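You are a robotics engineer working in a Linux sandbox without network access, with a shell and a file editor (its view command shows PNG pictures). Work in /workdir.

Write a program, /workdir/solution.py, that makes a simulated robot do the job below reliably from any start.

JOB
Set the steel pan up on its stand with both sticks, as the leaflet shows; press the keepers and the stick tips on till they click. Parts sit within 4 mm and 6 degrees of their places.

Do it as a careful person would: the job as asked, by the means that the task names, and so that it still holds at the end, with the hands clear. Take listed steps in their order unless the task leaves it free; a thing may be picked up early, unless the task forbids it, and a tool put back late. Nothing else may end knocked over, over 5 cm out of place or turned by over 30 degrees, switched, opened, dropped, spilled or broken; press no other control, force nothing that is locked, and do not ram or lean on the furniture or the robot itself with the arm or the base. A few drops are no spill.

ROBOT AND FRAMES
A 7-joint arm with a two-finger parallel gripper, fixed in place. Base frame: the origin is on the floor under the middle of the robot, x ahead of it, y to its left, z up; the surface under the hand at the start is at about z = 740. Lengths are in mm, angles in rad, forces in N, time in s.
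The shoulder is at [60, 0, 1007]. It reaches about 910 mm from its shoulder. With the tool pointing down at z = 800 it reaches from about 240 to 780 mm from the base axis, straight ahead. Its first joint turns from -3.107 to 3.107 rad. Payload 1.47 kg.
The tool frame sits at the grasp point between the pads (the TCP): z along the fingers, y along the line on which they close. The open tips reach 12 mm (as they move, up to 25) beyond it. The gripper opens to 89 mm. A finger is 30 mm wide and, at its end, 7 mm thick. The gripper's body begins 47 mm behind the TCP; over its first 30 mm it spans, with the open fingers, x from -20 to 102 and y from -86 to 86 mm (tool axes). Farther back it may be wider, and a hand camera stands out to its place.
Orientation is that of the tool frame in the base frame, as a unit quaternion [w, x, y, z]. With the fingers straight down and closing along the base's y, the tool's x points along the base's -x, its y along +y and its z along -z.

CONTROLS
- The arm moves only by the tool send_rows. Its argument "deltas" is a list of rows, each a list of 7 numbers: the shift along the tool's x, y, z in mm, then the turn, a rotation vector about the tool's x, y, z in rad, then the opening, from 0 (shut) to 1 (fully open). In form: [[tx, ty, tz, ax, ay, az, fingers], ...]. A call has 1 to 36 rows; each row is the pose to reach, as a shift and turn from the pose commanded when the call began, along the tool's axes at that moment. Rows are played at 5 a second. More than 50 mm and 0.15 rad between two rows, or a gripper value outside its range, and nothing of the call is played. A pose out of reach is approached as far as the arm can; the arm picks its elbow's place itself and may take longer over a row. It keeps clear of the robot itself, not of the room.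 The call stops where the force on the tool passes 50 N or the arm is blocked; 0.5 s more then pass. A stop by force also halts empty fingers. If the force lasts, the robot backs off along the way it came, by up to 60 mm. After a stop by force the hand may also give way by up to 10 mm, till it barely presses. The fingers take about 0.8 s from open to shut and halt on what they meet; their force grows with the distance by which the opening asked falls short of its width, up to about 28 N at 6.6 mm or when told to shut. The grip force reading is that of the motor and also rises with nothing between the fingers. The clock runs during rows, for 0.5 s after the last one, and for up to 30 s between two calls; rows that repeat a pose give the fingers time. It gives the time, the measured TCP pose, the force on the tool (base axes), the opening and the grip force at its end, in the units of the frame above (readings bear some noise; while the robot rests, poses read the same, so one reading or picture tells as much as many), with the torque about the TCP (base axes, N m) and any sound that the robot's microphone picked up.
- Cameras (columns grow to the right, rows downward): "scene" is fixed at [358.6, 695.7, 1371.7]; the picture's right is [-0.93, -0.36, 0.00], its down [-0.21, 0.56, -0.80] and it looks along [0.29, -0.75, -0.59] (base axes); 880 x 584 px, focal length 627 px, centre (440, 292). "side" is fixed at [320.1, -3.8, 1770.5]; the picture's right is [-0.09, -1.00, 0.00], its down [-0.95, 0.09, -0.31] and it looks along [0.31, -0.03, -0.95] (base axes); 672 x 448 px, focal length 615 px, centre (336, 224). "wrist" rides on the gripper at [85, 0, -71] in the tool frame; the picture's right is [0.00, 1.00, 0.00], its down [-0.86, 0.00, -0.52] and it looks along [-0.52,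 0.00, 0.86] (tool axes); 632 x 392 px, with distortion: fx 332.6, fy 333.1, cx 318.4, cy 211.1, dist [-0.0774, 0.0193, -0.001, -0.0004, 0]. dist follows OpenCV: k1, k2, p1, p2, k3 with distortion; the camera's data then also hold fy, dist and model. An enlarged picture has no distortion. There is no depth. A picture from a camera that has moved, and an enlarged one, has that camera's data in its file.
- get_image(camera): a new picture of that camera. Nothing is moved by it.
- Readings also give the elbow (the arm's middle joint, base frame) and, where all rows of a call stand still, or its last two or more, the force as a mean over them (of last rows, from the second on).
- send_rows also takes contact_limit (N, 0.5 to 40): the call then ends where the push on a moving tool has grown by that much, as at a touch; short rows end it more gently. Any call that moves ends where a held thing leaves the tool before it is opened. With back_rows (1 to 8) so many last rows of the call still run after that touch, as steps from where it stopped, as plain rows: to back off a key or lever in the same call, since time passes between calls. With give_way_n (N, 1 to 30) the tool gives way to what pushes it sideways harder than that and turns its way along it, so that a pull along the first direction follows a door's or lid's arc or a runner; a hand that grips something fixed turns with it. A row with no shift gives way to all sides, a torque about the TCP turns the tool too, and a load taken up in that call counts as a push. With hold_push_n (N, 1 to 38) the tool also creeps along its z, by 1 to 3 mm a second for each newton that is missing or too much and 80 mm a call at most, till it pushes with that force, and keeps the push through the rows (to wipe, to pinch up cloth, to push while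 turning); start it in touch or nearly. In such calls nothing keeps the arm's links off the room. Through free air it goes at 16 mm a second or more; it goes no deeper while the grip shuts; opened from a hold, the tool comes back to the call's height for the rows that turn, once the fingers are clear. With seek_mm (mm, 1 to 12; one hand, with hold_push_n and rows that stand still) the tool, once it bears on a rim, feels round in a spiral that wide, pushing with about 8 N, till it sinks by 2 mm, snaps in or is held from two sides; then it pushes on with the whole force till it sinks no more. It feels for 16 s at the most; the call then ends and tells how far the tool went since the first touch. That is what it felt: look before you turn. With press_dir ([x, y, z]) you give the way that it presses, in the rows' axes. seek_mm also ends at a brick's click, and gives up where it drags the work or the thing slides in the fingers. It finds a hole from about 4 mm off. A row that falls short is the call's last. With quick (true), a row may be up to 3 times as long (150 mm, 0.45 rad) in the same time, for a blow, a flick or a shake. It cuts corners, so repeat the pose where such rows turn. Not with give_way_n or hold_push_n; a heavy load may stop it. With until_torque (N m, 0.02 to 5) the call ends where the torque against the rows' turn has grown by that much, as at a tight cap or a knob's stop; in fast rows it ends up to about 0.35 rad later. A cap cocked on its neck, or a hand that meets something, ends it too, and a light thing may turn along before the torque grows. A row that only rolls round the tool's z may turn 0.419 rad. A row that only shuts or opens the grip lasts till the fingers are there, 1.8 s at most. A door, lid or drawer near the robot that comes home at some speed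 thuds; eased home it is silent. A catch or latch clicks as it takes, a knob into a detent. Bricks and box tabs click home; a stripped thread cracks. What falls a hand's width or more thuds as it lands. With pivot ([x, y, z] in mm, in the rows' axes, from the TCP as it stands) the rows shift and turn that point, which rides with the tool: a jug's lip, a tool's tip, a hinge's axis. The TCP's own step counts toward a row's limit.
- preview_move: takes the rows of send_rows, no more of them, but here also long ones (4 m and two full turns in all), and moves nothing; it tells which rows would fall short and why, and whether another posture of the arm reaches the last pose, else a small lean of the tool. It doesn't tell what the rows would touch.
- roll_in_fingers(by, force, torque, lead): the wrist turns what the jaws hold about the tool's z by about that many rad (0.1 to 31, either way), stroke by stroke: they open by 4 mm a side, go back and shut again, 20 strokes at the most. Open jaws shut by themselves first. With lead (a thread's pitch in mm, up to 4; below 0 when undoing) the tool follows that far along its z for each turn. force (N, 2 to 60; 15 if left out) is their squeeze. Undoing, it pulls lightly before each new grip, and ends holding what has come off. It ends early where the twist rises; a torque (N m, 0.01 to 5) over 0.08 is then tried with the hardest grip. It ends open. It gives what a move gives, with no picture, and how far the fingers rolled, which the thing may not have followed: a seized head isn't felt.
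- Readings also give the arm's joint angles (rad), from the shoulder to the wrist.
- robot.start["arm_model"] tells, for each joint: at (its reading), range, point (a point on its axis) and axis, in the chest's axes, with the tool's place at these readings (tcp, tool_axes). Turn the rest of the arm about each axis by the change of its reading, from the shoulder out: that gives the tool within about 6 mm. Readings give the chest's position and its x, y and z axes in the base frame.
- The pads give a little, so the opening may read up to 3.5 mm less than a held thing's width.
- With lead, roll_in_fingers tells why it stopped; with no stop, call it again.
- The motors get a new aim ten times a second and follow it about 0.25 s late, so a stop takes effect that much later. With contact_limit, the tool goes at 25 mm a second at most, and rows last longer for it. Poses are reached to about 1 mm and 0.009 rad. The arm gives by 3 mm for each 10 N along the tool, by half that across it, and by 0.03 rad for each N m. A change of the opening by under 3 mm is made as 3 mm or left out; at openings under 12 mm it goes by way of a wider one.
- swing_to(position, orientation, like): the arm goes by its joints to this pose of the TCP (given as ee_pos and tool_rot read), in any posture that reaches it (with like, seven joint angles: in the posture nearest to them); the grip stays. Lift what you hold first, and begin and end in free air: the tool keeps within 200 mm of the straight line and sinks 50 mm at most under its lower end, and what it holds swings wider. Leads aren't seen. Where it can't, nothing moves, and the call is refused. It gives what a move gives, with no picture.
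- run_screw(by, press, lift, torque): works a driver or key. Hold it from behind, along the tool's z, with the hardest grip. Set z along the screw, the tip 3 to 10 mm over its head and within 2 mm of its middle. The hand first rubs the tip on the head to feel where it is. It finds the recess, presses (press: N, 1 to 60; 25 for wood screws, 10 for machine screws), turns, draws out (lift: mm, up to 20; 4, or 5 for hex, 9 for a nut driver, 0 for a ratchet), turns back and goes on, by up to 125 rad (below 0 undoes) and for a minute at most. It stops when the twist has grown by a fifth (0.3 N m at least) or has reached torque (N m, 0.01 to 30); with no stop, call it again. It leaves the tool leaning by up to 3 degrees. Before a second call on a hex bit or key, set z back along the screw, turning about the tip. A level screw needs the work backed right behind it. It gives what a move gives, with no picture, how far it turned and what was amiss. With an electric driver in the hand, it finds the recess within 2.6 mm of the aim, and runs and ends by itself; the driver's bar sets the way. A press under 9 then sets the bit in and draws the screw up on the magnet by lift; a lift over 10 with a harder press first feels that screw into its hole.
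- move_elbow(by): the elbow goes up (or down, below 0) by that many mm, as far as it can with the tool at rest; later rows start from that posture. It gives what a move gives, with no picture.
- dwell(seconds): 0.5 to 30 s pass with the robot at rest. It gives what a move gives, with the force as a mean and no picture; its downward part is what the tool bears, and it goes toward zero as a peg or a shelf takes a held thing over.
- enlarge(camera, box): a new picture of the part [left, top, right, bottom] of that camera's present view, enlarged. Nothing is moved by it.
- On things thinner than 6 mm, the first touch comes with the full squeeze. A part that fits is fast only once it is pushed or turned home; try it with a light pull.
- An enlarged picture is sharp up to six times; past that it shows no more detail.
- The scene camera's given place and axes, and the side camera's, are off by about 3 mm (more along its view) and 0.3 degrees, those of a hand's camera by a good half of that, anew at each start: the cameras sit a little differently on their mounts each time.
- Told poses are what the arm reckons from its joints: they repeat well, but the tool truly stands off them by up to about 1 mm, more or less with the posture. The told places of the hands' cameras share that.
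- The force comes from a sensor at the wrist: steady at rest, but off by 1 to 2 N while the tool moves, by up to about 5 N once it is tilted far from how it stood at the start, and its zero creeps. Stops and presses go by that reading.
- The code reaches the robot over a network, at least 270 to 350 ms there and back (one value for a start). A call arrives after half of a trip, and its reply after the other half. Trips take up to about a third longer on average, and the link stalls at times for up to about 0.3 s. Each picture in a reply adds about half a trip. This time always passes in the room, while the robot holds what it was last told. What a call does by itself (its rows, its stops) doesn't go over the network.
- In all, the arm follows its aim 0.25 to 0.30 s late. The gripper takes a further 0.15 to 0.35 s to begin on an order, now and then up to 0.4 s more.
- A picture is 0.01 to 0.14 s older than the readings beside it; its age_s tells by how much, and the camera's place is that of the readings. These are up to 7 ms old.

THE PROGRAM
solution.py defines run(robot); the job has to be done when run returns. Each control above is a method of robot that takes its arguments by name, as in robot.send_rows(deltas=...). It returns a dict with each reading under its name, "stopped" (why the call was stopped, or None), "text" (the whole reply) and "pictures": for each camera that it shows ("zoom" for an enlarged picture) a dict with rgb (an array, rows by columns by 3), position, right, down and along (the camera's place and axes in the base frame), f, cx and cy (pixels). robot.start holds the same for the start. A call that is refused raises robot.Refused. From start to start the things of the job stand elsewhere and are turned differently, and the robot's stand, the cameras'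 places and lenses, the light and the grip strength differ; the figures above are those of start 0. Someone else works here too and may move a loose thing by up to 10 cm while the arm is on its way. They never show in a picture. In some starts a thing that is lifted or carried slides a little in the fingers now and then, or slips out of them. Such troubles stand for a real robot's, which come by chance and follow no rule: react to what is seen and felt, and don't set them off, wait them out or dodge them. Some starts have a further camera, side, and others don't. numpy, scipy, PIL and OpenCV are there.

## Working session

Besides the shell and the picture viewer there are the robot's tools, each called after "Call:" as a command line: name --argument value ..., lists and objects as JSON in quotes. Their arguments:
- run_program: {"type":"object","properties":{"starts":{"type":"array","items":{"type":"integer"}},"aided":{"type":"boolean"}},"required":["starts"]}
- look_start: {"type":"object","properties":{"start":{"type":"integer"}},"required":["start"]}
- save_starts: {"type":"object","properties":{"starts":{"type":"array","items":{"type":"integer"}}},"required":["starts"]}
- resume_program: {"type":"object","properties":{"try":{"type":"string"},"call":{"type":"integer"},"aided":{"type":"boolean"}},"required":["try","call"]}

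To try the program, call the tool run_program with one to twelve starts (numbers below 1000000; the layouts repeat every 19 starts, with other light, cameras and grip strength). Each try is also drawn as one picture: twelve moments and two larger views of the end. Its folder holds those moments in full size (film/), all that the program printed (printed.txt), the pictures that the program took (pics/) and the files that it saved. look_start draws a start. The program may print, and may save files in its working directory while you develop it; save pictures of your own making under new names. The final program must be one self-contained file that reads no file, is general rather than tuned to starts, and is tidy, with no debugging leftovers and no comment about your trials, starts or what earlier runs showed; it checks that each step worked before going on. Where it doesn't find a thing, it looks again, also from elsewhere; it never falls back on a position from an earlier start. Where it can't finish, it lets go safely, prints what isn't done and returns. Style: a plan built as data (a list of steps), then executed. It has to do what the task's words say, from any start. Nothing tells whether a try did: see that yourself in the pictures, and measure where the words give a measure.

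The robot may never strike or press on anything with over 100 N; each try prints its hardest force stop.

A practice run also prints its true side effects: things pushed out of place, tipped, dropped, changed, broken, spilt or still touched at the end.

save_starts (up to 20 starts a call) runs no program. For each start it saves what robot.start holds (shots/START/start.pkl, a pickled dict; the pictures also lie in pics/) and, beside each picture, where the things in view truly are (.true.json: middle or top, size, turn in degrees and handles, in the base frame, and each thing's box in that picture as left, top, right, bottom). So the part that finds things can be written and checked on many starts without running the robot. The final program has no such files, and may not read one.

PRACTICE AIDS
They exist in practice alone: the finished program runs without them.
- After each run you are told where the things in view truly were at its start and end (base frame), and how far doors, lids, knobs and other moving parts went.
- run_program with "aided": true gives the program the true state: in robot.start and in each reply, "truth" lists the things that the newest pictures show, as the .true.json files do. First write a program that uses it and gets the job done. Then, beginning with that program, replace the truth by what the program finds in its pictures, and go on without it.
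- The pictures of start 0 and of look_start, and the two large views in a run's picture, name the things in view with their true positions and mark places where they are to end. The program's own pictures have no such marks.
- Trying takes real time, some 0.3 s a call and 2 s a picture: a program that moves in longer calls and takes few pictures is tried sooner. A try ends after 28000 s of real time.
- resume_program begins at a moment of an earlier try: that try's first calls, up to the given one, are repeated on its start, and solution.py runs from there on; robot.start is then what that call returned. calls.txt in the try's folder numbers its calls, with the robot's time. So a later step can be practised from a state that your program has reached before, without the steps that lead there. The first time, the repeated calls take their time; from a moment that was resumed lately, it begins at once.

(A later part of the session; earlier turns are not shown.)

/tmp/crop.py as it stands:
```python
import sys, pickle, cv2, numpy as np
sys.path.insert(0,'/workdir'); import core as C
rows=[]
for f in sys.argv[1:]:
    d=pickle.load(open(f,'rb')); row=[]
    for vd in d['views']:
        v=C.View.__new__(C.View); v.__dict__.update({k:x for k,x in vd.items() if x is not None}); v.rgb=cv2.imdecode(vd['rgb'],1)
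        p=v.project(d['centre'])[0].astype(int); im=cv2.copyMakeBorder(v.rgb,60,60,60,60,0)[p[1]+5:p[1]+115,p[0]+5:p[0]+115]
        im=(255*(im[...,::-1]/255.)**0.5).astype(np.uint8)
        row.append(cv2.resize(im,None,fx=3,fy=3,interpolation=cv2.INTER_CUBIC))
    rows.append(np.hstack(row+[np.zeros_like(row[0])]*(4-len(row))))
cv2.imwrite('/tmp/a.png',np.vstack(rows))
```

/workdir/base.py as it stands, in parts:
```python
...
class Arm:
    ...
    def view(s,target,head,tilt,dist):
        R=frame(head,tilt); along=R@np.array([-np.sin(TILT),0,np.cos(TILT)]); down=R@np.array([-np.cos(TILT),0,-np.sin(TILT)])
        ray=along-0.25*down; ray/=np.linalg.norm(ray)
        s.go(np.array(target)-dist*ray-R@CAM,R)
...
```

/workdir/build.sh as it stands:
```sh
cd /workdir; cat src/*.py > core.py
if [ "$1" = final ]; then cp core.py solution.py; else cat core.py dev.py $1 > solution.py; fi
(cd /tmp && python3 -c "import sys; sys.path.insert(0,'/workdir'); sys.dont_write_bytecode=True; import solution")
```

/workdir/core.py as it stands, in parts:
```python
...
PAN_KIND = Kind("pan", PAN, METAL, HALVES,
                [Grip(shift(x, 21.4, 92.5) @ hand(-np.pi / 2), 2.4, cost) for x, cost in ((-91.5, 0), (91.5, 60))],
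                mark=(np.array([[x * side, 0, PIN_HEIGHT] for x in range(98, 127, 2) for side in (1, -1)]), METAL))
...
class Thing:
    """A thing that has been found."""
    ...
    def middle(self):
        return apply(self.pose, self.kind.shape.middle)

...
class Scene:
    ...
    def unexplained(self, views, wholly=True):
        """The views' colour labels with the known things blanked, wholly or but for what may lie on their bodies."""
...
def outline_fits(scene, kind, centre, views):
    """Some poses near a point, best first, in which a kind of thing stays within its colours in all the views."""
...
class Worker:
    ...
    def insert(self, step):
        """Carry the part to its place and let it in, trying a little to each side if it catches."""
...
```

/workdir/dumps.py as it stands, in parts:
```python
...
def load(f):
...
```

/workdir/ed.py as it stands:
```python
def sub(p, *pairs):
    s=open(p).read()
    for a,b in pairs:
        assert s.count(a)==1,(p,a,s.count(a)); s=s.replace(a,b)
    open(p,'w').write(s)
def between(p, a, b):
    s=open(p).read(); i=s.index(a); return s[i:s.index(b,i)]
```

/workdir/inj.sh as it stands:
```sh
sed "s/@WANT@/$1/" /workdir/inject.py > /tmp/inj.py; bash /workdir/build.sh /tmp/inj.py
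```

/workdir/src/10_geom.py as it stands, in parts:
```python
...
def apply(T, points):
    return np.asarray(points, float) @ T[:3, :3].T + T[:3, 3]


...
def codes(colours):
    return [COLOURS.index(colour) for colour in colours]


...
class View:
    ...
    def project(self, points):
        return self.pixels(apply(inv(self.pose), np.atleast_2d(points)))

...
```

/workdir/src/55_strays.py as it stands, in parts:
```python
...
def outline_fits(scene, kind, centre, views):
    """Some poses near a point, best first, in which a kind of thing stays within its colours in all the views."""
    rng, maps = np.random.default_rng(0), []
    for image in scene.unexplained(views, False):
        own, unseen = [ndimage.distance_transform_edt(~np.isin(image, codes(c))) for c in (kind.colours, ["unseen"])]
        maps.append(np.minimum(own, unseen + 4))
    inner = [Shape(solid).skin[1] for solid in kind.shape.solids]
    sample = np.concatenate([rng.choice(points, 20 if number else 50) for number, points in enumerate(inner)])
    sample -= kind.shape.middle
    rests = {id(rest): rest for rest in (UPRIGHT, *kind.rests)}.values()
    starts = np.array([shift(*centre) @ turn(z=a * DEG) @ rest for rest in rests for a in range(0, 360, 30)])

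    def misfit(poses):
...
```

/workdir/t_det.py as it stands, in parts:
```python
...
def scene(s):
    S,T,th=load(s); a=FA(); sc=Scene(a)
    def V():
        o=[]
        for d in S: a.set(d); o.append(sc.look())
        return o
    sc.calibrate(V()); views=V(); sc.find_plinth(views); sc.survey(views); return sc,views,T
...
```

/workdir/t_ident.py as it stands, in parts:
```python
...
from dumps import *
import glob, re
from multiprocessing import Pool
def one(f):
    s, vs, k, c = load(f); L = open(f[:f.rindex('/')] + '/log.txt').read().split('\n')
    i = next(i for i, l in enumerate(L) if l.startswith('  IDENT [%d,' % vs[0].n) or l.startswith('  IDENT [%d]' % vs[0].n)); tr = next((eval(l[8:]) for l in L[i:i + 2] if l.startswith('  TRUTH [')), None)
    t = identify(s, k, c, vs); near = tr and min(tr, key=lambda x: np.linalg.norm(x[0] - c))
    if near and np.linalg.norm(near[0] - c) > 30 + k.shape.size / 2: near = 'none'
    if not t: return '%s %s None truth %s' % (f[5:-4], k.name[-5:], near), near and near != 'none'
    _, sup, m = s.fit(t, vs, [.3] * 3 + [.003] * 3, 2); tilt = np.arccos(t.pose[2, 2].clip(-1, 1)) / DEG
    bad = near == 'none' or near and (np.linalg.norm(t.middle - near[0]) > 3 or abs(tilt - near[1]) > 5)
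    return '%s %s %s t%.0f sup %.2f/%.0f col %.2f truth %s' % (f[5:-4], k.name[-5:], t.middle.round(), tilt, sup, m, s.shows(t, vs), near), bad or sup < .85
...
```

```bash
cd /workdir; grep -n "IDENT\|TRUTH\|chose\|TROUBLE\|PATCHES\|DROPPED" runs/045_start201/log.txt | sed -n '14,70p' | cut -c1-230; python3 /tmp/crop.py runs/045_start201/ident078.pkl runs/045_start201/ident090.pkl
```

```text
361:  TROUBLE in insert the keeper has left the fingers
362:  TROUBLE in perform the keeper has left the fingers
381:  PATCHES keeper [[570.0, 198.0, 758.0], [725.0, 145.0, 746.0], [775.0, -81.0, 873.0], [823.0, 125.0, 800.0], [552.0, 570.0, 746.0]]
395:  IDENT [54, 55, 56, 57] keeper near [570. 198. 758.] -> (array([567.9, 198.8, 748.4]), 'up', array([0., 0., 1.]), 'z axis', array([-0.,  0.,  1.])) 1.6s 0.99/117 0.73/35 0.52/-0 0.65/43 0.30/-82 0.30/-58 0.44/-28 0.30/-68
396:  TRUTH [([568.0, 199.0, 748.0], 0), ([604.0, -149.0, 923.0], 0)]
397:  chose grip 0 cost 30 [568. 199. 768.] tilt 0 cam -0.0 j [0.  0.7 1.1] over 0 -> seat [585.  74. 942.] tilt 0 cam +0.0 j [0.  1.1 1.5] over 0
406:  TROUBLE in pick the keeper is not where it was
407:  TROUBLE in perform the keeper is not where it was
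426:  PATCHES keeper [[619.0, 159.0, 757.0], [610.0, 195.0, 874.0], [755.0, 170.0, 786.0], [775.0, -81.0, 874.0], [648.0, 570.0, 746.0]]
445:  IDENT [63, 64, 65, 66] keeper near [619. 159. 757.] -> (array([618.8, 159.8, 748.4]), 'up', array([0., 0., 1.]), 'z axis', array([-0.,  0.,  1.])) 1.6s 0.78/30 1.00/76 0.67/36 0.73/23 0.48/-23 0.55/-1 0.33/-41 0.38/-23
446:  TRUTH [([619.0, 160.0, 748.0], 0), ([604.0, -149.0, 923.0], 0)]
447:  chose grip 0 cost 80 [619. 160. 768.] tilt 0 cam -0.0 j [0.  0.7 1.2] over 0 -> seat [585.  74. 942.] tilt 0 cam +0.0 j [0.  1.1 1.5] over 0
505:  chose grip 1 cost 9 [733. 168. 876.] tilt 8 cam +0.1 j [0. 1. 0.] over 0 -> seat [ 568. -189.  885.] tilt 8 cam +0.1 j [0.2 0.8 1.1] over 0
524:DROPPED at [ 570.  -64. 1011.]
529:  TROUBLE in insert the stick has left the fingers
530:  TROUBLE in perform the stick has left the fingers
549:  PATCHES stick [[588.0, -28.0, 862.0], [569.0, -58.0, 746.0], [578.0, -136.0, 746.0], [582.0, -46.0, 841.0], [597.0, 229.0, 752.0]]
568:  IDENT [78, 79, 80, 81] stick near [588. -28. 862.] -> None 0.8s 0.00/0 0.18/-31 0.00/0 0.14/-10
569:  TRUTH [([732.0, 223.0, 819.0], 0), ([560.0, -71.0, 868.0], 71)]
584:  IDENT [82, 83, 84, 85] stick near [569. -58. 746.] -> None 0.9s 0.19/-25 0.00/0 0.92/9 0.17/-15 0.00/-8
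585:  TRUTH [([732.0, 223.0, 819.0], 0), ([560.0, -71.0, 868.0], 71)]
600:  IDENT [86, 87, 88, 89] stick near [ 578. -136.  746.] -> None 0.8s 0.54/-0 0.12/-9 0.00/0 0.00/0 0.11/-9
601:  TRUTH [([732.0, 223.0, 819.0], 0), ([560.0, -71.0, 868.0], 71)]
615:  IDENT [90, 91, 92, 93] stick near [582. -46. 841.] -> None 0.8s 0.00/0 0.23/-29 0.00/0 0.17/-19 0.00/0
616:  TRUTH [([732.0, 223.0, 819.0], 0), ([560.0, -71.0, 868.0], 71)]
630:  IDENT [94, 95, 96, 97] stick near [597. 229. 752.] -> None 1.1s 0.23/-58 0.06/-97 0.12/-77 0.09/-86 0.14/-72
631:  TRUTH [([732.0, 223.0, 819.0], 0), ([560.0, -71.0, 868.0], 71)]
647:  PATCHES stick [[585.0, -62.0, 822.0], [573.0, -152.0, 746.0], [591.0, 228.0, 754.0], [531.0, -115.0, 876.0], [597.0, 289.0, 754.0]]
661:  IDENT [103, 104, 105, 106] stick near [585. -62. 822.] -> None 0.9s 0.22/-11 0.00/0 0.46/-11 0.70/3 0.00/0
662:  TRUTH [([732.0, 223.0, 819.0], 0), ([560.0, -71.0, 868.0], 71)]
677:  IDENT [107, 108, 109, 110] stick near [ 573. -152.  746.] -> None 0.8s 0.34/-6 0.00/0 0.00/0 0.00/0 0.06/-44
678:  TRUTH [([732.0, 223.0, 819.0], 0), ([560.0, -71.0, 868.0], 71)]
693:  IDENT [111, 112, 113, 114] stick near [591. 228. 754.] -> None 1.4s 0.09/-68 0.21/-67 0.09/-100 0.13/-71 0.13/-76 0.14/-104
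694:  TRUTH [([732.0, 223.0, 819.0], 0), ([560.0, -71.0, 868.0], 71)]
709:  IDENT [115, 116, 117, 118] stick near [ 531. -115.  876.] -> None 1.2s 0.55/-2 0.50/-4 0.30/-32 0.16/-66 0.41/-7
710:  TRUTH [([732.0, 223.0, 819.0], 0), ([560.0, -71.0, 868.0], 71)]
725:  IDENT [119, 120, 121, 122] stick near [597. 289. 754.] -> None 1.1s 0.24/-40 0.27/-39 0.12/-77 0.06/-98 0.17/-99
726:  TRUTH [([732.0, 223.0, 819.0], 0), ([560.0, -71.0, 868.0], 71)]
727:  chose grip 1 cost 9 [731. 223. 876.] tilt 8 cam +0.1 j [0. 1. 0.] over 0 -> seat [ 568. -189.  885.] tilt 8 cam +0.1 j [0.2 0.8 1.1] over 0
777:  PATCHES stick [[569.0, -57.0, 746.0], [594.0, 291.0, 752.0], [577.0, -139.0, 746.0], [588.0, -29.0, 861.0], [600.0, 227.0, 752.0]]
791:  IDENT [131, 132, 133, 134] stick near [569. -57. 746.] -> None 1.0s 0.03/-15 0.21/-18 0.10/-11 0.29/-1 0.00/0
792:  TRUTH [([568.0, -187.0, 828.0], 1), ([560.0, -71.0, 868.0], 71)]
806:  IDENT [135, 136, 137, 138] stick near [594. 291. 752.] -> None 1.2s 0.28/-28 0.14/-62 0.31/-32 0.05/-86 0.16/-104
807:  TRUTH [([568.0, -187.0, 828.0], 1), ([560.0, -71.0, 868.0], 71)]
823:  IDENT [139, 140, 141, 142] stick near [ 577. -139.  746.] -> None 0.9s 0.41/-4 0.27/-10 0.51/-2
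824:  TRUTH [([568.0, -187.0, 828.0], 1), ([560.0, -71.0, 868.0], 71)]
838:  IDENT [143, 144, 145, 146] stick near [588. -29. 861.] -> None 0.9s 0.84/8 0.21/-42 0.00/0 0.00/0 0.00/0
839:  TRUTH [([568.0, -187.0, 828.0], 1), ([560.0, -71.0, 868.0], 71)]
853:  IDENT [147, 148, 149, 150] stick near [600. 227. 752.] -> None 1.0s 0.21/-55 0.23/-36 0.04/-102 0.12/-78 0.06/-101
854:  TRUTH [([568.0, -187.0, 828.0], 1), ([560.0, -71.0, 868.0], 71)]
870:  PATCHES stick [[585.0, -62.0, 822.0], [572.0, -155.0, 746.0], [597.0, 290.0, 755.0], [531.0, -115.0, 876.0], [569.0, -57.0, 746.0]]
884:  IDENT [156, 157, 158, 159] stick near [585. -62. 822.] -> (array([573.5, -40.5, 807.8]), 'up', array([-1.  , -0.  ,  0.04]), 'z axis', array([0.97, 0.23, 0.04])) 0.9s 0.21/-13 0.41/-4 0.29/-21 0.81/4 0.00/0
885:  TRUTH [([568.0, -187.0, 828.0], 1), ([560.0, -71.0, 868.0], 71)]
886:  TROUBLE in perform the stick can't be taken where it lies
905:  PATCHES stick [[587.0, -29.0, 862.0], [567.0, -58.0, 746.0], [597.0, 229.0, 755.0], [576.0, -139.0, 746.0], [593.0, 290.0, 751.0]]
919:  IDENT [163, 164, 165, 166] stick near [587. -29. 862.] -> None 0.7s 0.26/-24 0.67/6 0.00/0 0.00/0
920:  TRUTH [([568.0, -187.0, 828.0], 1), ([560.0, -71.0, 868.0], 71)]
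```

View /tmp/a.png

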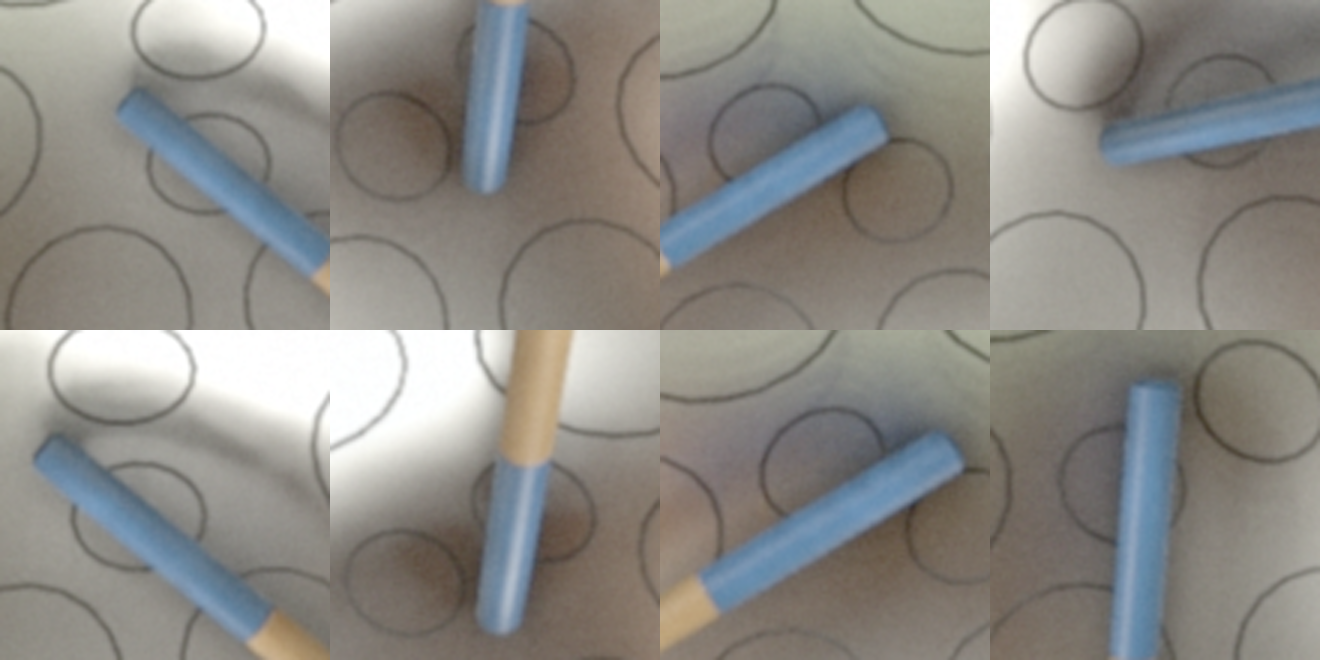

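```bash
cd /workdir; grep -n "IDENT\|chose\|TROUBLE" runs/045_start201/log.txt | sed -n '42,62p' | cut -c1-200; cat > /tmp/t1.py <<'E'
import sys; sys.path.insert(0,'/workdir')
from dumps import *
PAL=np.array([[200,200,150],[128,128,128],[80,140,200],[0,230,255],[0,160,0],[0,128,255],[0,0,255],[255,80,0],[0,0,0],[255,255,255]],np.uint8)
s,vs,k,c=load('runs/045_start201/ident078.pkl')
ps=outline_fits(s,k,c,vs); print([ (Thing(k,p).middle.round(),p[:3,2].round(2)) for p in ps]); print([(t.kind.name,t.middle.round()) for t in s.things if t.kind is PAN_KIND])
rows=[]
for v,im in zip(vs[:3],s.unexplained(vs,False)):
    a=np.clip(v.rgb[...,::-1],0,255).astype(np.uint8).copy()
    for p in ps:
        q=v.project(apply(p,[[0,0,0],[0,0,135]])).astype(int); cv2.line(a,tuple(map(int,q[0])),tuple(map(int,q[1])),(0,0,255),1)
    rows.append(np.hstack([a,PAL[v.labels],PAL[im]]))
cv2.imwrite('/tmp/a.png',cv2.resize(np.vstack(rows),None,fx=.75,fy=.75,interpolation=cv2.INTER_AREA))
E
python3 /tmp/t1.py; for d in runs/043_start100[0-4]; do grep -A12 "^INSERT right stick \|^INSERT right keeper\|^INSERT right stick tip" $d/log.txt | grep "route" | cut -c1-220; done
```

```text
959:  IDENT [171, 172, 173, 174] stick near [597. 229. 755.] -> None 1.2s 0.20/-71 0.07/-101 0.18/-61 0.09/-89 0.16/-65 0.12/-113
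985:  IDENT [175, 176, 177, 178] stick near [ 576. -139.  746.] -> None 0.8s 0.16/-5 0.51/0 0.00/0 0.16/-5
1000:  IDENT [179, 180, 181, 182] stick near [593. 290. 751.] -> None 1.0s 0.38/-25 0.08/-82 0.17/-75 0.17/-93
1031:  IDENT [188, 189, 190, 191] stick near [585. -54. 832.] -> None 0.7s 0.32/-24 0.09/-11 0.00/0 0.00/0
1047:  IDENT [192, 193, 194, 195] stick near [ 572. -155.  746.] -> None 0.9s 0.29/-23 0.20/-9 0.26/-26 0.00/0
1063:  IDENT [196, 197, 198, 199] stick near [ 531. -115.  876.] -> (array([560.7, -71.2, 867.4]), 'up', array([-0.95,  0.  ,  0.32]), 'z axis', array([-0.55, -0.77,  0.32])) 1.1s 1.00/66 0.37/-37 0.1
1065:  chose grip 3 cost 241 [ 529. -114.  888.] tilt 48 cam -0.7 j [1.2 0.9 0.7] over 0 -> seat [542. 106. 884.] tilt 24 cam +0.4 j [0.2 0.3 0.3] over 0
1085:  TROUBLE in insert the stick has left the fingers
1086:  TROUBLE in perform the stick has left the fingers
1119:  IDENT [205, 206, 207, 208] stick near [ 434. -106.  755.] -> (array([441. , -82.1, 745. ]), 'up', array([-1.,  0.,  0.]), 'z axis', array([-0.39, -0.92,  0.  ])) 0.9s 0.96/115 0.96/116 0.21/-8 
1136:  chose grip 8 cost 162 [436. -95. 770.] tilt 35 cam -0.6 j [0.9 0.8 0.7] over 0 -> seat [530. 127. 841.] tilt 55 cam +0.8 j [1.2 1.1 2.4] over 0
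1186:  chose grip 0 cost 12 [591. 227. 768.] tilt 0 cam +0.0 j [0.  0.7 0.1] over 0 -> seat [ 569. -189.  907.] tilt 0 cam +0.0 j [0.  1.  0.7] over 0
1253:  chose grip 0 cost 13 [599. 286. 768.] tilt 0 cam +0.0 j [0.  0.8 0. ] over 0 -> seat [543. 107. 907.] tilt 0 cam +0.0 j [0.  1.  1.4] over 0
1277:  TROUBLE in insert the stick tip has left the fingers
1278:  TROUBLE in perform the stick tip has left the fingers
1311:  IDENT [232, 233, 234, 235] stick tip near [581. 233. 754.] -> (array([580.9, 234.7, 750.5]), 'up', array([-0., -0.,  1.]), 'z axis', array([0., 0., 1.])) 1.6s 1.00/54 0.82/43 0.44/-12 0.48/-8 0
1313:  chose grip 0 cost 13 [581. 235. 768.] tilt 0 cam -0.0 j [0.  0.7 0.1] over 0 -> seat [544. 106. 907.] tilt 0 cam +0.0 j [0.  1.  1.4] over 0
[(array([601., -10., 851.]), array([ 0.59,  0.81, -0.09])), (array([581., -40., 843.]), array([-0.09, -0.21,  0.97])), (array([590., -31., 856.]), array([-0.64, -0.76,  0.12])), (array([589., -41., 861.]), array([ 0.97, -0.23, -0.02]))]
[('pan', array([596., -39., 867.]))]
  route [[478, 180, 836], [472, 118, 864], [467, 56, 892], [462, -7, 920], [457, -69, 947], [451, -132, 975], [584, -176, 975]] gap 16
  route [[564, 107, 1012], [422, -150, 1012], [546, -214, 967]] gap 16
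  route [[412, 131, 813], [480, -185, 948], [544, -214, 948]] gap 11
  route [[432, 165, 808], [442, 103, 842], [453, 41, 875], [463, -20, 908], [474, -82, 942], [484, -144, 975], [550, -166, 975]] gap 19
  route [[488, 132, 948], [438, -157, 948], [438, -157, 967], [501, -188, 967]] gap 19
  route [[418, 137, 812], [437, -161, 948], [501, -188, 948]] gap 14
  route [[609, 347, 808], [592, 336, 808], [575, 325, 808], [558, 315, 808], [541, 304, 808], [524, 293, 808], [507, 283, 808], [436, -101, 975], [571, -137, 975]] gap 22
  route [[564, 169, 948], [401, -116, 948], [401, -116, 967], [529, -172, 967]] gap 11
  route [[419, 175, 813], [464, -148, 948], [529, -172, 948]] gap 11
  route [[502, 141, 832], [494, 100, 856], [486, 58, 880], [478, 17, 904], [470, -24, 928], [462, -66, 951], [454, -107, 975], [589, -144, 975]] gap 16
  route [[509, 147, 948], [481, -148, 948], [481, -148, 967], [545, -175, 967]] gap 16
  route [[456, 163, 813], [478, -150, 948], [544, -174, 948]] gap 15
  route [[497, 197, 809], [476, 188, 809], [455, 178, 809], [434, 168, 809], [412, 159, 809], [391, 149, 809], [478, -95, 975], [614, -125, 975]] gap 22
  route [[545, 173, 948], [447, -115, 948], [447, -115, 967], [578, -166, 967]] gap 17
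  route [[446, 167, 812], [444, -123, 948], [578, -166, 948]] gap 9
```

View /tmp/a.png

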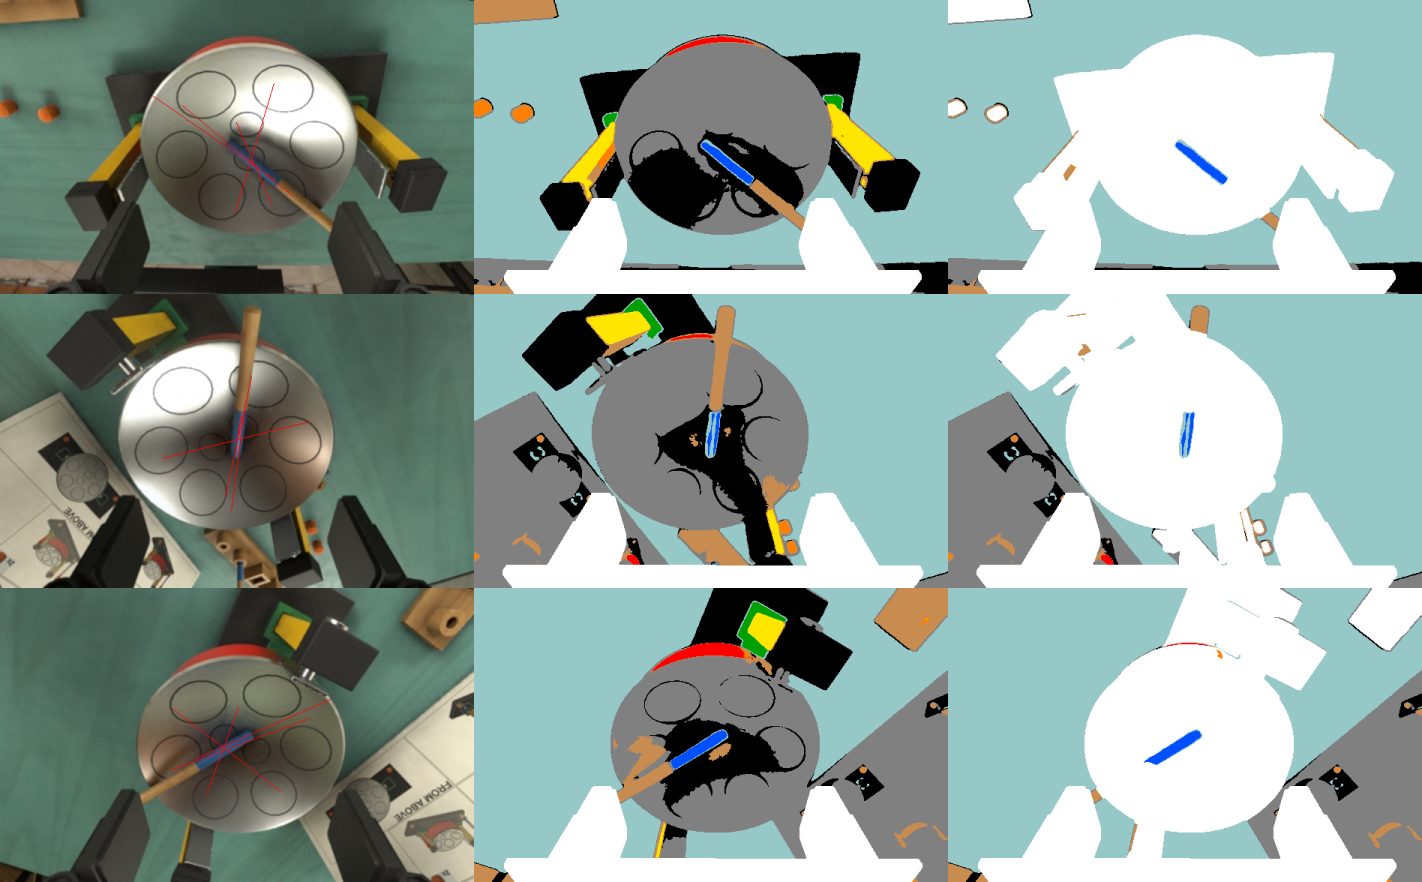

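```bash
cd /workdir; python3 - <<'E'
from ed import *
sub('src/55_strays.py',(between('src/55_strays.py',"    for image in scene.unexplained(views, False):\n        own","    inner = "),
'''    for view, image in zip(views, scene.unexplained(views, False)):
        own, shared, unseen = [ndimage.distance_transform_edt(~np.isin(labels, codes(colours))) for labels, colours in
                               ((image, kind.colours), (view.labels, kind.colours), (image, ["unseen"]))]
        maps.append(np.minimum.reduce([own, shared + 1.5, unseen + 4]))
'''))
E
bash build.sh; sed -i "s/    t = identify(s, k, c, vs); near = tr and min(tr, key=lambda x: np.linalg.norm(x\[0\] - c))/    near = tr and min(tr, key=lambda x: np.linalg.norm(x[0] - c))/; s/^    if not t: return '%s %s None/    if near == 'none' and not FULL or not near and '-> None' in L[i] and not FULL: return 'skip', False\n    t = identify(s, k, c, vs)\n&/; s/^import glob, re/import glob, re, os\nFULL = os.environ.get('FULL')/" t_ident.py; export OMP_NUM_THREADS=1 OPENBLAS_NUM_THREADS=1; time python3 t_ident.py '03*' '04*'
```

```text
037_start55/ident029 post [757. 302. 760.] t95 sup 0.83/168 col 0.83 truth None
037_start55/ident041 stick [752. 167. 757.] t101 sup 0.74/56 col 0.94 truth None
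037_start55/ident050 post [732. 354. 761.] t96 sup 0.75/118 col 0.70 truth None
037_start55/ident072 post [410. 446. 761.] t96 sup 0.76/117 col 0.59 truth None
044_start201/ident066 stick [712. 41. 745.] t90 sup 0.97/87 col 0.88 truth ([714.0, 44.0, 745.0], 90)
044_start202/ident137 k tip [423. 121. 750.] t90 sup 0.83/43 col 0.95 truth ([423.0, 121.0, 749.0], 87)
045_start201/ident078 stick [558. -76. 870.] t72 sup 0.92/60 col 0.86 truth ([560.0, -71.0, 868.0], 71)
045_start201/ident103 stick [559. -67. 863.] t78 sup 0.73/14 col 0.57 truth ([560.0, -71.0, 868.0], 71)
045_start201/ident139 stick None truth ([568.0, -187.0, 828.0], 1)
045_start201/ident156 stick None truth ([560.0, -71.0, 868.0], 71)
045_start201/ident192 stick None truth ([568.0, -187.0, 828.0], 1)
261 dumps, 4 none
real	2m48.331s
user	4m52.223s
sys	0m1.871s
```

```bash
cd /workdir; bash inj.sh "post,brace"; rm -rf /tmp/src_046; cp -r src /tmp/src_046
```

```text
(no output)
```

Call:
run_program --starts '[210,211,212,213,214,215,216,217]' --aided true

```text
start 210: the program ran to its end; ended at 3363 s after 1421 calls; force stops 0; side effects: none; picture: runs/046_start210/film.png
truly, at the start (base frame, mm): steel pan plinth middle [577.0, -22.0, 766.0], turned -81.0 degrees; yellow fork post middle [710.0, 399.0, 835.0], turned -100.0 degrees; pan stick middle [689.0, 276.0, 819.0], turned -100.0 degrees; yellow fork post middle [700.0, 340.0, 835.0], turned -100.0 degrees; pan stick middle [679.0, 222.0, 819.0], turned -100.0 degrees; green brace middle [708.0, -10.0, 746.0], turned -92.0 degrees; steel pan middle [612.0, -389.0, 791.0], turned 11.0 degrees; black keeper middle [511.0, 409.0, 748.0], turned -86.0 degrees; orange stick tip middle [533.0, 281.0, 750.0],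 turned -91.0 degrees; black keeper middle [483.0, 229.0, 748.0], turned -53.0 degrees; orange stick tip middle [556.0, 228.0, 750.0], turned -119.0 degrees; post holder middle [695.0, 310.0, 758.0], turned -100.0 degrees
truly, at the end (base frame, mm): steel pan plinth middle [577.0, -22.0, 766.0], turned -81.0 degrees; yellow fork post middle [560.0, 88.0, 843.0], turned -81.0 degrees; pan stick middle [689.0, 276.0, 819.0], turned -100.0 degrees; yellow fork post middle [595.0, -131.0, 843.0], turned 99.0 degrees; pan stick middle [679.0, 222.0, 819.0], turned -100.0 degrees; green brace middle [578.0, -22.0, 798.0], turned 99.0 degrees; steel pan middle [579.0, -18.0, 882.0], turned -80.0 degrees; black keeper middle [270.0, -77.0, 751.0], turned -162.0 degrees; orange stick tip middle [533.0, 281.0, 750.0], turned -91.0 degrees; black keeper middle [425.0, 291.0, 748.0], turned -42.0 degrees; orange stick tip middle [556.0, 228.0, 750.0], turned -119.0 degrees
(let go at [591. -39. 992.] )
right fork post: the fork post has left the fingers
(let go at [640.  22. 974.] )
brace: the brace has left the fingers
brace: the fingers don't get to the brace
brace: the brace can't be taken where it lies
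pan: the pan doesn't go in
pan: the pan doesn't go in
pan: the pan doesn't go in
pan: the pan doesn't go in
right keeper: the right keeper doesn't go in
right keeper: the right keeper doesn't go in
right keeper: the right keeper doesn't go in
right keeper: the right keeper doesn't go in
right keeper: the right keeper doesn't go in
right keeper: the right keeper doesn't go in
right keeper: the right keeper doesn't go in
right keeper: the right keeper doesn't go in
right keeper: the right keeper doesn't go in
right keeper: the right keeper doesn't go in
right keeper: the right keeper doesn't go in
right keeper: the right keeper doesn't go in
right keeper: the right keeper doesn't go in
The arm keeps its posture: it found no way there; nothing moved
Putting it back: the pose is out of reach
right keeper: the right keeper doesn't go in
Not done: right keeper, left keeper, right stick, left stick, right stick tip, left stick tip

start 211: the program ran to its end; ended at 766 s after 303 calls; force stops 0; side effects: none; picture: runs/046_start211/film.png
truly, at the start (base frame, mm): steel pan plinth middle [569.0, -32.0, 766.0], turned -83.0 degrees; yellow fork post middle [733.0, 338.0, 835.0], turned -93.0 degrees; pan stick middle [727.0, 213.0, 819.0], turned -93.0 degrees; yellow fork post middle [730.0, 278.0, 835.0], turned -93.0 degrees; pan stick middle [724.0, 159.0, 819.0], turned -93.0 degrees; green brace middle [717.0, -22.0, 746.0], turned -85.0 degrees; steel pan middle [625.0, -338.0, 791.0], turned 13.0 degrees; black keeper middle [542.0, 314.0, 748.0], turned -57.0 degrees; orange stick tip middle [640.0, 251.0, 750.0], turned -69.0 degrees; black keeper middle [655.0, 350.0, 748.0], turned -75.0 degrees; orange stick tip middle [531.0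, 189.0, 750.0], turned -76.0 degrees
truly, at the end (base frame, mm): steel pan plinth middle [569.0, -32.0, 766.0], turned -83.0 degrees; yellow fork post middle [556.0, 79.0, 843.0], turned -83.0 degrees; pan stick middle [514.0, 110.0, 827.0], turned -130.0 degrees; yellow fork post middle [581.0, -143.0, 843.0], turned -83.0 degrees; pan stick middle [547.0, -183.0, 827.0], turned -83.0 degrees; green brace middle [569.0, -32.0, 798.0], turned 97.0 degrees; steel pan middle [569.0, -32.0, 869.0], turned 97.0 degrees; black keeper middle [581.0, -143.0, 923.0], turned 97.0 degrees; orange stick tip middle [514.0, 110.0, 890.0], turned -154.0 degrees; black keeper middle [556.0, 79.0, 923.0], turned -83.0 degrees; orange stick tip middle [547.0, -183.0, 889.0], turned -85.0 degrees
(let go at [ 578. -143.  997.] )
right fork post: the fork post has left the fingers
(let go at [658. -52. 953.] )
brace: the brace has left the fingers
Done.

start 212: the program ran to its end; ended at 890 s after 344 calls; force stops 0; side effects: none; picture: runs/046_start212/film.png
truly, at the start (base frame, mm): steel pan plinth middle [585.0, -26.0, 766.0], turned -98.0 degrees; yellow fork post middle [736.0, 380.0, 835.0], turned -97.0 degrees; pan stick middle [722.0, 256.0, 819.0], turned -97.0 degrees; yellow fork post middle [729.0, 320.0, 835.0], turned -97.0 degrees; pan stick middle [715.0, 201.0, 819.0], turned -97.0 degrees; green brace middle [745.0, -66.0, 746.0], turned -77.0 degrees; steel pan middle [653.0, -356.0, 791.0], turned -29.0 degrees; black keeper middle [632.0, 374.0, 748.0], turned -103.0 degrees; orange stick tip middle [590.0, 255.0, 750.0], turned -94.0 degrees; black keeper middle [538.0, 301.0, 748.0], turned -101.0 degrees; orange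 stick tip middle [519.0, 214.0, 750.0], turned -70.0 degrees
truly, at the end (base frame, mm): steel pan plinth middle [585.0, -26.0, 766.0], turned -98.0 degrees; yellow fork post middle [569.0, -137.0, 843.0], turned -98.0 degrees; pan stick middle [568.0, 125.0, 827.0], turned -159.0 degrees; yellow fork post middle [601.0, 85.0, 843.0], turned 82.0 degrees; pan stick middle [527.0, -167.0, 827.0], turned -98.0 degrees; green brace middle [585.0, -27.0, 798.0], turned 82.0 degrees; steel pan middle [585.0, -25.0, 869.0], turned 82.0 degrees; black keeper middle [601.0, 85.0, 923.0], turned -98.0 degrees; orange stick tip middle [568.0, 125.0, 890.0], turned 157.0 degrees; black keeper middle [569.0, -137.0, 923.0], turned 82.0 degrees; orange stick tip middle [527.0, -167.0, 889.0], turned -77.0 degrees
(let go at [666. 286. 978.] )
right fork post: the fork post has left the fingers
(let go at [666. -60. 975.] )
brace: the brace has left the fingers
right stick tip: the stick tip has left the fingers
left stick tip: the stick tip is not where it was
Done.

start 213: the program ran to its end; ended at 705 s after 295 calls; force stops 0; side effects: none; picture: runs/046_start213/film.png
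truly, at the start (base frame, mm): steel pan plinth middle [581.0, -33.0, 766.0], turned -100.0 degrees; yellow fork post middle [776.0, 337.0, 835.0], turned -103.0 degrees; pan stick middle [746.0, 215.0, 819.0], turned -103.0 degrees; yellow fork post middle [762.0, 278.0, 835.0], turned -103.0 degrees; pan stick middle [734.0, 162.0, 819.0], turned -103.0 degrees; green brace middle [725.0, -39.0, 746.0], turned -98.0 degrees; steel pan middle [558.0, -340.0, 791.0], turned -9.0 degrees; black keeper middle [642.0, 362.0, 748.0], turned -93.0 degrees; orange stick tip middle [543.0, 192.0, 750.0], turned -75.0 degrees; black keeper middle [549.0, 258.0, 748.0], turned -103.0 degrees; orange stick tip middle [633.0, 177.0, 750.0], turned -91.0 degrees; post holder middle [755.0, 249.0, 758.0], turned -103.0 degrees
truly, at the end (base frame, mm): steel pan plinth middle [581.0, -33.0, 766.0], turned -100.0 degrees; yellow fork post middle [600.0, 77.0, 843.0], turned -100.0 degrees; pan stick middle [746.0, 215.0, 819.0], turned -103.0 degrees; yellow fork post middle [561.0, -143.0, 843.0], turned -100.0 degrees; pan stick middle [734.0, 162.0, 819.0], turned -103.0 degrees; green brace middle [668.0, -22.0, 746.0], turned -102.0 degrees; steel pan middle [558.0, -340.0, 791.0], turned -9.0 degrees; black keeper middle [642.0, 362.0, 748.0], turned -93.0 degrees; orange stick tip middle [543.0, 192.0, 750.0], turned -75.0 degrees; black keeper middle [549.0, 258.0, 748.0], turned -103.0 degrees; orange stick tip middle [633.0, 177.0, 750.0], turned -91.0 degrees
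(let go at [594. 152. 986.] )
left fork post: the fork post has left the fingers
(let go at [641.  -1. 976.] )
brace: the brace has left the fingers
brace: the fingers don't get to the brace
brace: the fingers don't get to the brace
brace: the fingers don't get to the brace
brace: the fingers don't get to the brace
brace: the fingers don't get to the brace
brace: the fingers don't get to the brace
brace: the fingers don't get to the brace
brace: the fingers don't get to the brace
brace: the fingers don't get to the brace
brace: the fingers don't get to the brace
brace: the fingers don't get to the brace
brace: the fingers don't get to the brace
brace: the fingers don't get to the brace
Not done: brace, pan, right keeper, left keeper, right stick, left stick, right stick tip, left stick tip

start 214: the program ran to its end; ended at 368 s after 145 calls; force stops 0; side effects: none; picture: runs/046_start214/film.png
truly, at the start (base frame, mm): steel pan plinth middle [608.0, -30.0, 766.0], turned -84.0 degrees; yellow fork post middle [711.0, 364.0, 835.0], turned -88.0 degrees; pan stick middle [716.0, 239.0, 819.0], turned -88.0 degrees; yellow fork post middle [714.0, 304.0, 835.0], turned -88.0 degrees; pan stick middle [719.0, 184.0, 819.0], turned -88.0 degrees; green brace middle [731.0, -17.0, 746.0], turned -89.0 degrees; steel pan middle [640.0, -335.0, 791.0], turned 4.0 degrees; black keeper middle [535.0, 395.0, 748.0], turned -107.0 degrees; orange stick tip middle [523.0, 176.0, 750.0], turned -116.0 degrees; black keeper middle [499.0, 329.0, 748.0], turned -75.0 degrees; orange stick tip middle [499.0, 109.0, 750.0], turned -108.0 degrees
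truly, at the end (base frame, mm): steel pan plinth middle [608.0, -30.0, 766.0], turned -84.0 degrees; yellow fork post middle [597.0, 81.0, 843.0], turned -84.0 degrees; pan stick middle [716.0, 239.0, 819.0], turned -88.0 degrees; yellow fork post middle [619.0, -142.0, 843.0], turned -84.0 degrees; pan stick middle [719.0, 184.0, 819.0], turned -88.0 degrees; green brace middle [677.0, -32.0, 758.0], turned -84.0 degrees; steel pan middle [640.0, -335.0, 791.0], turned 4.0 degrees; black keeper middle [535.0, 395.0, 748.0], turned -107.0 degrees; orange stick tip middle [523.0, 176.0, 750.0], turned -116.0 degrees; black keeper middle [499.0, 329.0, 748.0], turned -75.0 degrees; orange stick tip middle [499.0, 109.0, 750.0], turned -108.0 degrees
(let go at [560. 150. 978.] )
right fork post: the fork post has left the fingers
(let go at [665. -51. 975.] )
brace: the brace has left the fingers
brace: the brace can't be taken where it lies
brace: the brace can't be taken where it lies
brace: the brace can't be taken where it lies
Not done: brace, pan, right keeper, left keeper, right stick, left stick, right stick tip, left stick tip

start 215: the program ran to its end; ended at 860 s after 354 calls; force stops 0; side effects: none; picture: runs/046_start215/film.png
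truly, at the start (base frame, mm): steel pan plinth middle [605.0, -30.0, 766.0], turned -77.0 degrees; yellow fork post middle [712.0, 414.0, 835.0], turned -93.0 degrees; pan stick middle [706.0, 290.0, 819.0], turned -93.0 degrees; yellow fork post middle [709.0, 354.0, 835.0], turned -93.0 degrees; pan stick middle [703.0, 235.0, 819.0], turned -93.0 degrees; green brace middle [776.0, -30.0, 746.0], turned -86.0 degrees; steel pan middle [611.0, -366.0, 791.0], turned 25.0 degrees; black keeper middle [563.0, 416.0, 748.0], turned -109.0 degrees; orange stick tip middle [591.0, 282.0, 750.0], turned -112.0 degrees; black keeper middle [609.0, 337.0, 748.0], turned -63.0 degrees; orange stick tip middle [516.0, 182.0, 750.0], turned -126.0 degrees
truly, at the end (base frame, mm): steel pan plinth middle [605.0, -30.0, 766.0], turned -77.0 degrees; yellow fork post middle [579.0, 79.0, 843.0], turned -77.0 degrees; pan stick middle [534.0, 105.0, 827.0], turned -137.0 degrees; yellow fork post middle [630.0, -139.0, 843.0], turned -77.0 degrees; pan stick middle [600.0, -183.0, 827.0], turned -77.0 degrees; green brace middle [605.0, -31.0, 798.0], turned -77.0 degrees; steel pan middle [605.0, -31.0, 869.0], turned 103.0 degrees; black keeper middle [579.0, 79.0, 923.0], turned 103.0 degrees; orange stick tip middle [534.0, 105.0, 890.0], turned -174.0 degrees; black keeper middle [630.0, -139.0, 923.0], turned 104.0 degrees; orange stick tip middle [600.0, -183.0, 890.0], turned -159.0 degrees
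(let go at [613. 213. 988.] )
left fork post: the fork post has left the fingers
left fork post: the fork post has left the fingers
(let go at [737. -58. 912.] )
brace: the brace has left the fingers
Done.

start 216: the program ran to its end; ended at 1018 s after 406 calls; force stops 0; side effects: none; picture: runs/046_start216/film.png
truly, at the start (base frame, mm): steel pan plinth middle [621.0, -26.0, 766.0], turned -97.0 degrees; yellow fork post middle [750.0, 392.0, 835.0], turned -111.0 degrees; pan stick middle [705.0, 276.0, 819.0], turned -111.0 degrees; yellow fork post middle [729.0, 336.0, 835.0], turned -111.0 degrees; pan stick middle [686.0, 224.0, 819.0], turned -111.0 degrees; green brace middle [753.0, -35.0, 746.0], turned -91.0 degrees; steel pan middle [593.0, -374.0, 791.0], turned -17.0 degrees; black keeper middle [484.0, 390.0, 748.0], turned -55.0 degrees; orange stick tip middle [576.0, 282.0, 750.0], turned -100.0 degrees; black keeper middle [485.0, 212.0, 748.0], turned -80.0 degrees; orange stick tip middle [506.0, 93.0, 750.0], turned -111.0 degrees
truly, at the end (base frame, mm): steel pan plinth middle [621.0, -26.0, 766.0], turned -97.0 degrees; yellow fork post middle [634.0, 85.0, 843.0], turned -97.0 degrees; pan stick middle [600.0, 125.0, 827.0], turned -172.0 degrees; yellow fork post middle [608.0, -137.0, 843.0], turned 83.0 degrees; pan stick middle [566.0, -169.0, 827.0], turned -112.0 degrees; green brace middle [621.0, -27.0, 798.0], turned 83.0 degrees; steel pan middle [621.0, -25.0, 869.0], turned 83.0 degrees; black keeper middle [634.0, 85.0, 923.0], turned -97.0 degrees; orange stick tip middle [600.0, 125.0, 889.0], turned -152.0 degrees; black keeper middle [608.0, -137.0, 923.0], turned 83.0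 degrees; orange stick tip middle [566.0, -169.0, 889.0], turned -90.0 degrees
(let go at [ 515. -112.  996.] )
right fork post: the fork post has left the fingers
right fork post: the fork post has left the fingers
brace: the brace has left the fingers
(let go at [623.  -2. 975.] )
brace: the brace has left the fingers
right stick tip: the stick tip has left the fingers
Done.

start 217: the program ran to its end; ended at 419 s after 154 calls; force stops 0; side effects: none; picture: runs/046_start217/film.png
truly, at the start (base frame, mm): steel pan plinth middle [590.0, -17.0, 766.0], turned -91.0 degrees; yellow fork post middle [737.0, 394.0, 835.0], turned -102.0 degrees; pan stick middle [711.0, 272.0, 819.0], turned -102.0 degrees; yellow fork post middle [725.0, 336.0, 835.0], turned -102.0 degrees; pan stick middle [699.0, 218.0, 819.0], turned -102.0 degrees; green brace middle [739.0, -21.0, 746.0], turned -103.0 degrees; steel pan middle [603.0, -299.0, 791.0], turned 4.0 degrees; black keeper middle [544.0, 276.0, 748.0], turned -59.0 degrees; orange stick tip middle [686.0, 157.0, 750.0], turned -71.0 degrees; black keeper middle [609.0, 339.0, 748.0], turned -65.0 degrees; orange stick tip middle [514.0, 187.0, 750.0], turned -115.0 degrees
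truly, at the end (base frame, mm): steel pan plinth middle [590.0, -17.0, 766.0], turned -91.0 degrees; yellow fork post middle [592.0, 95.0, 843.0], turned -91.0 degrees; pan stick middle [711.0, 272.0, 819.0], turned -102.0 degrees; yellow fork post middle [589.0, -129.0, 843.0], turned -91.0 degrees; pan stick middle [699.0, 218.0, 819.0], turned -102.0 degrees; green brace middle [657.0, -24.0, 771.0], turned -154.0 degrees; steel pan middle [603.0, -299.0, 791.0], turned 4.0 degrees; black keeper middle [544.0, 276.0, 748.0], turned -59.0 degrees; orange stick tip middle [686.0, 157.0, 750.0], turned -71.0 degrees; black keeper middle [609.0, 339.0, 748.0], turned -65.0 degrees; orange stick tip middle [514.0, 187.0, 750.0], turned -115.0 degrees
(let go at [589.  95. 997.] )
left fork post: the fork post has left the fingers
(let go at [670.  -1. 975.] )
brace: the brace has left the fingers
brace: the brace or the plinth is nowhere to be seen
Not done: brace, pan, right keeper, left keeper, right stick, left stick, right stick tip, left stick tip
```

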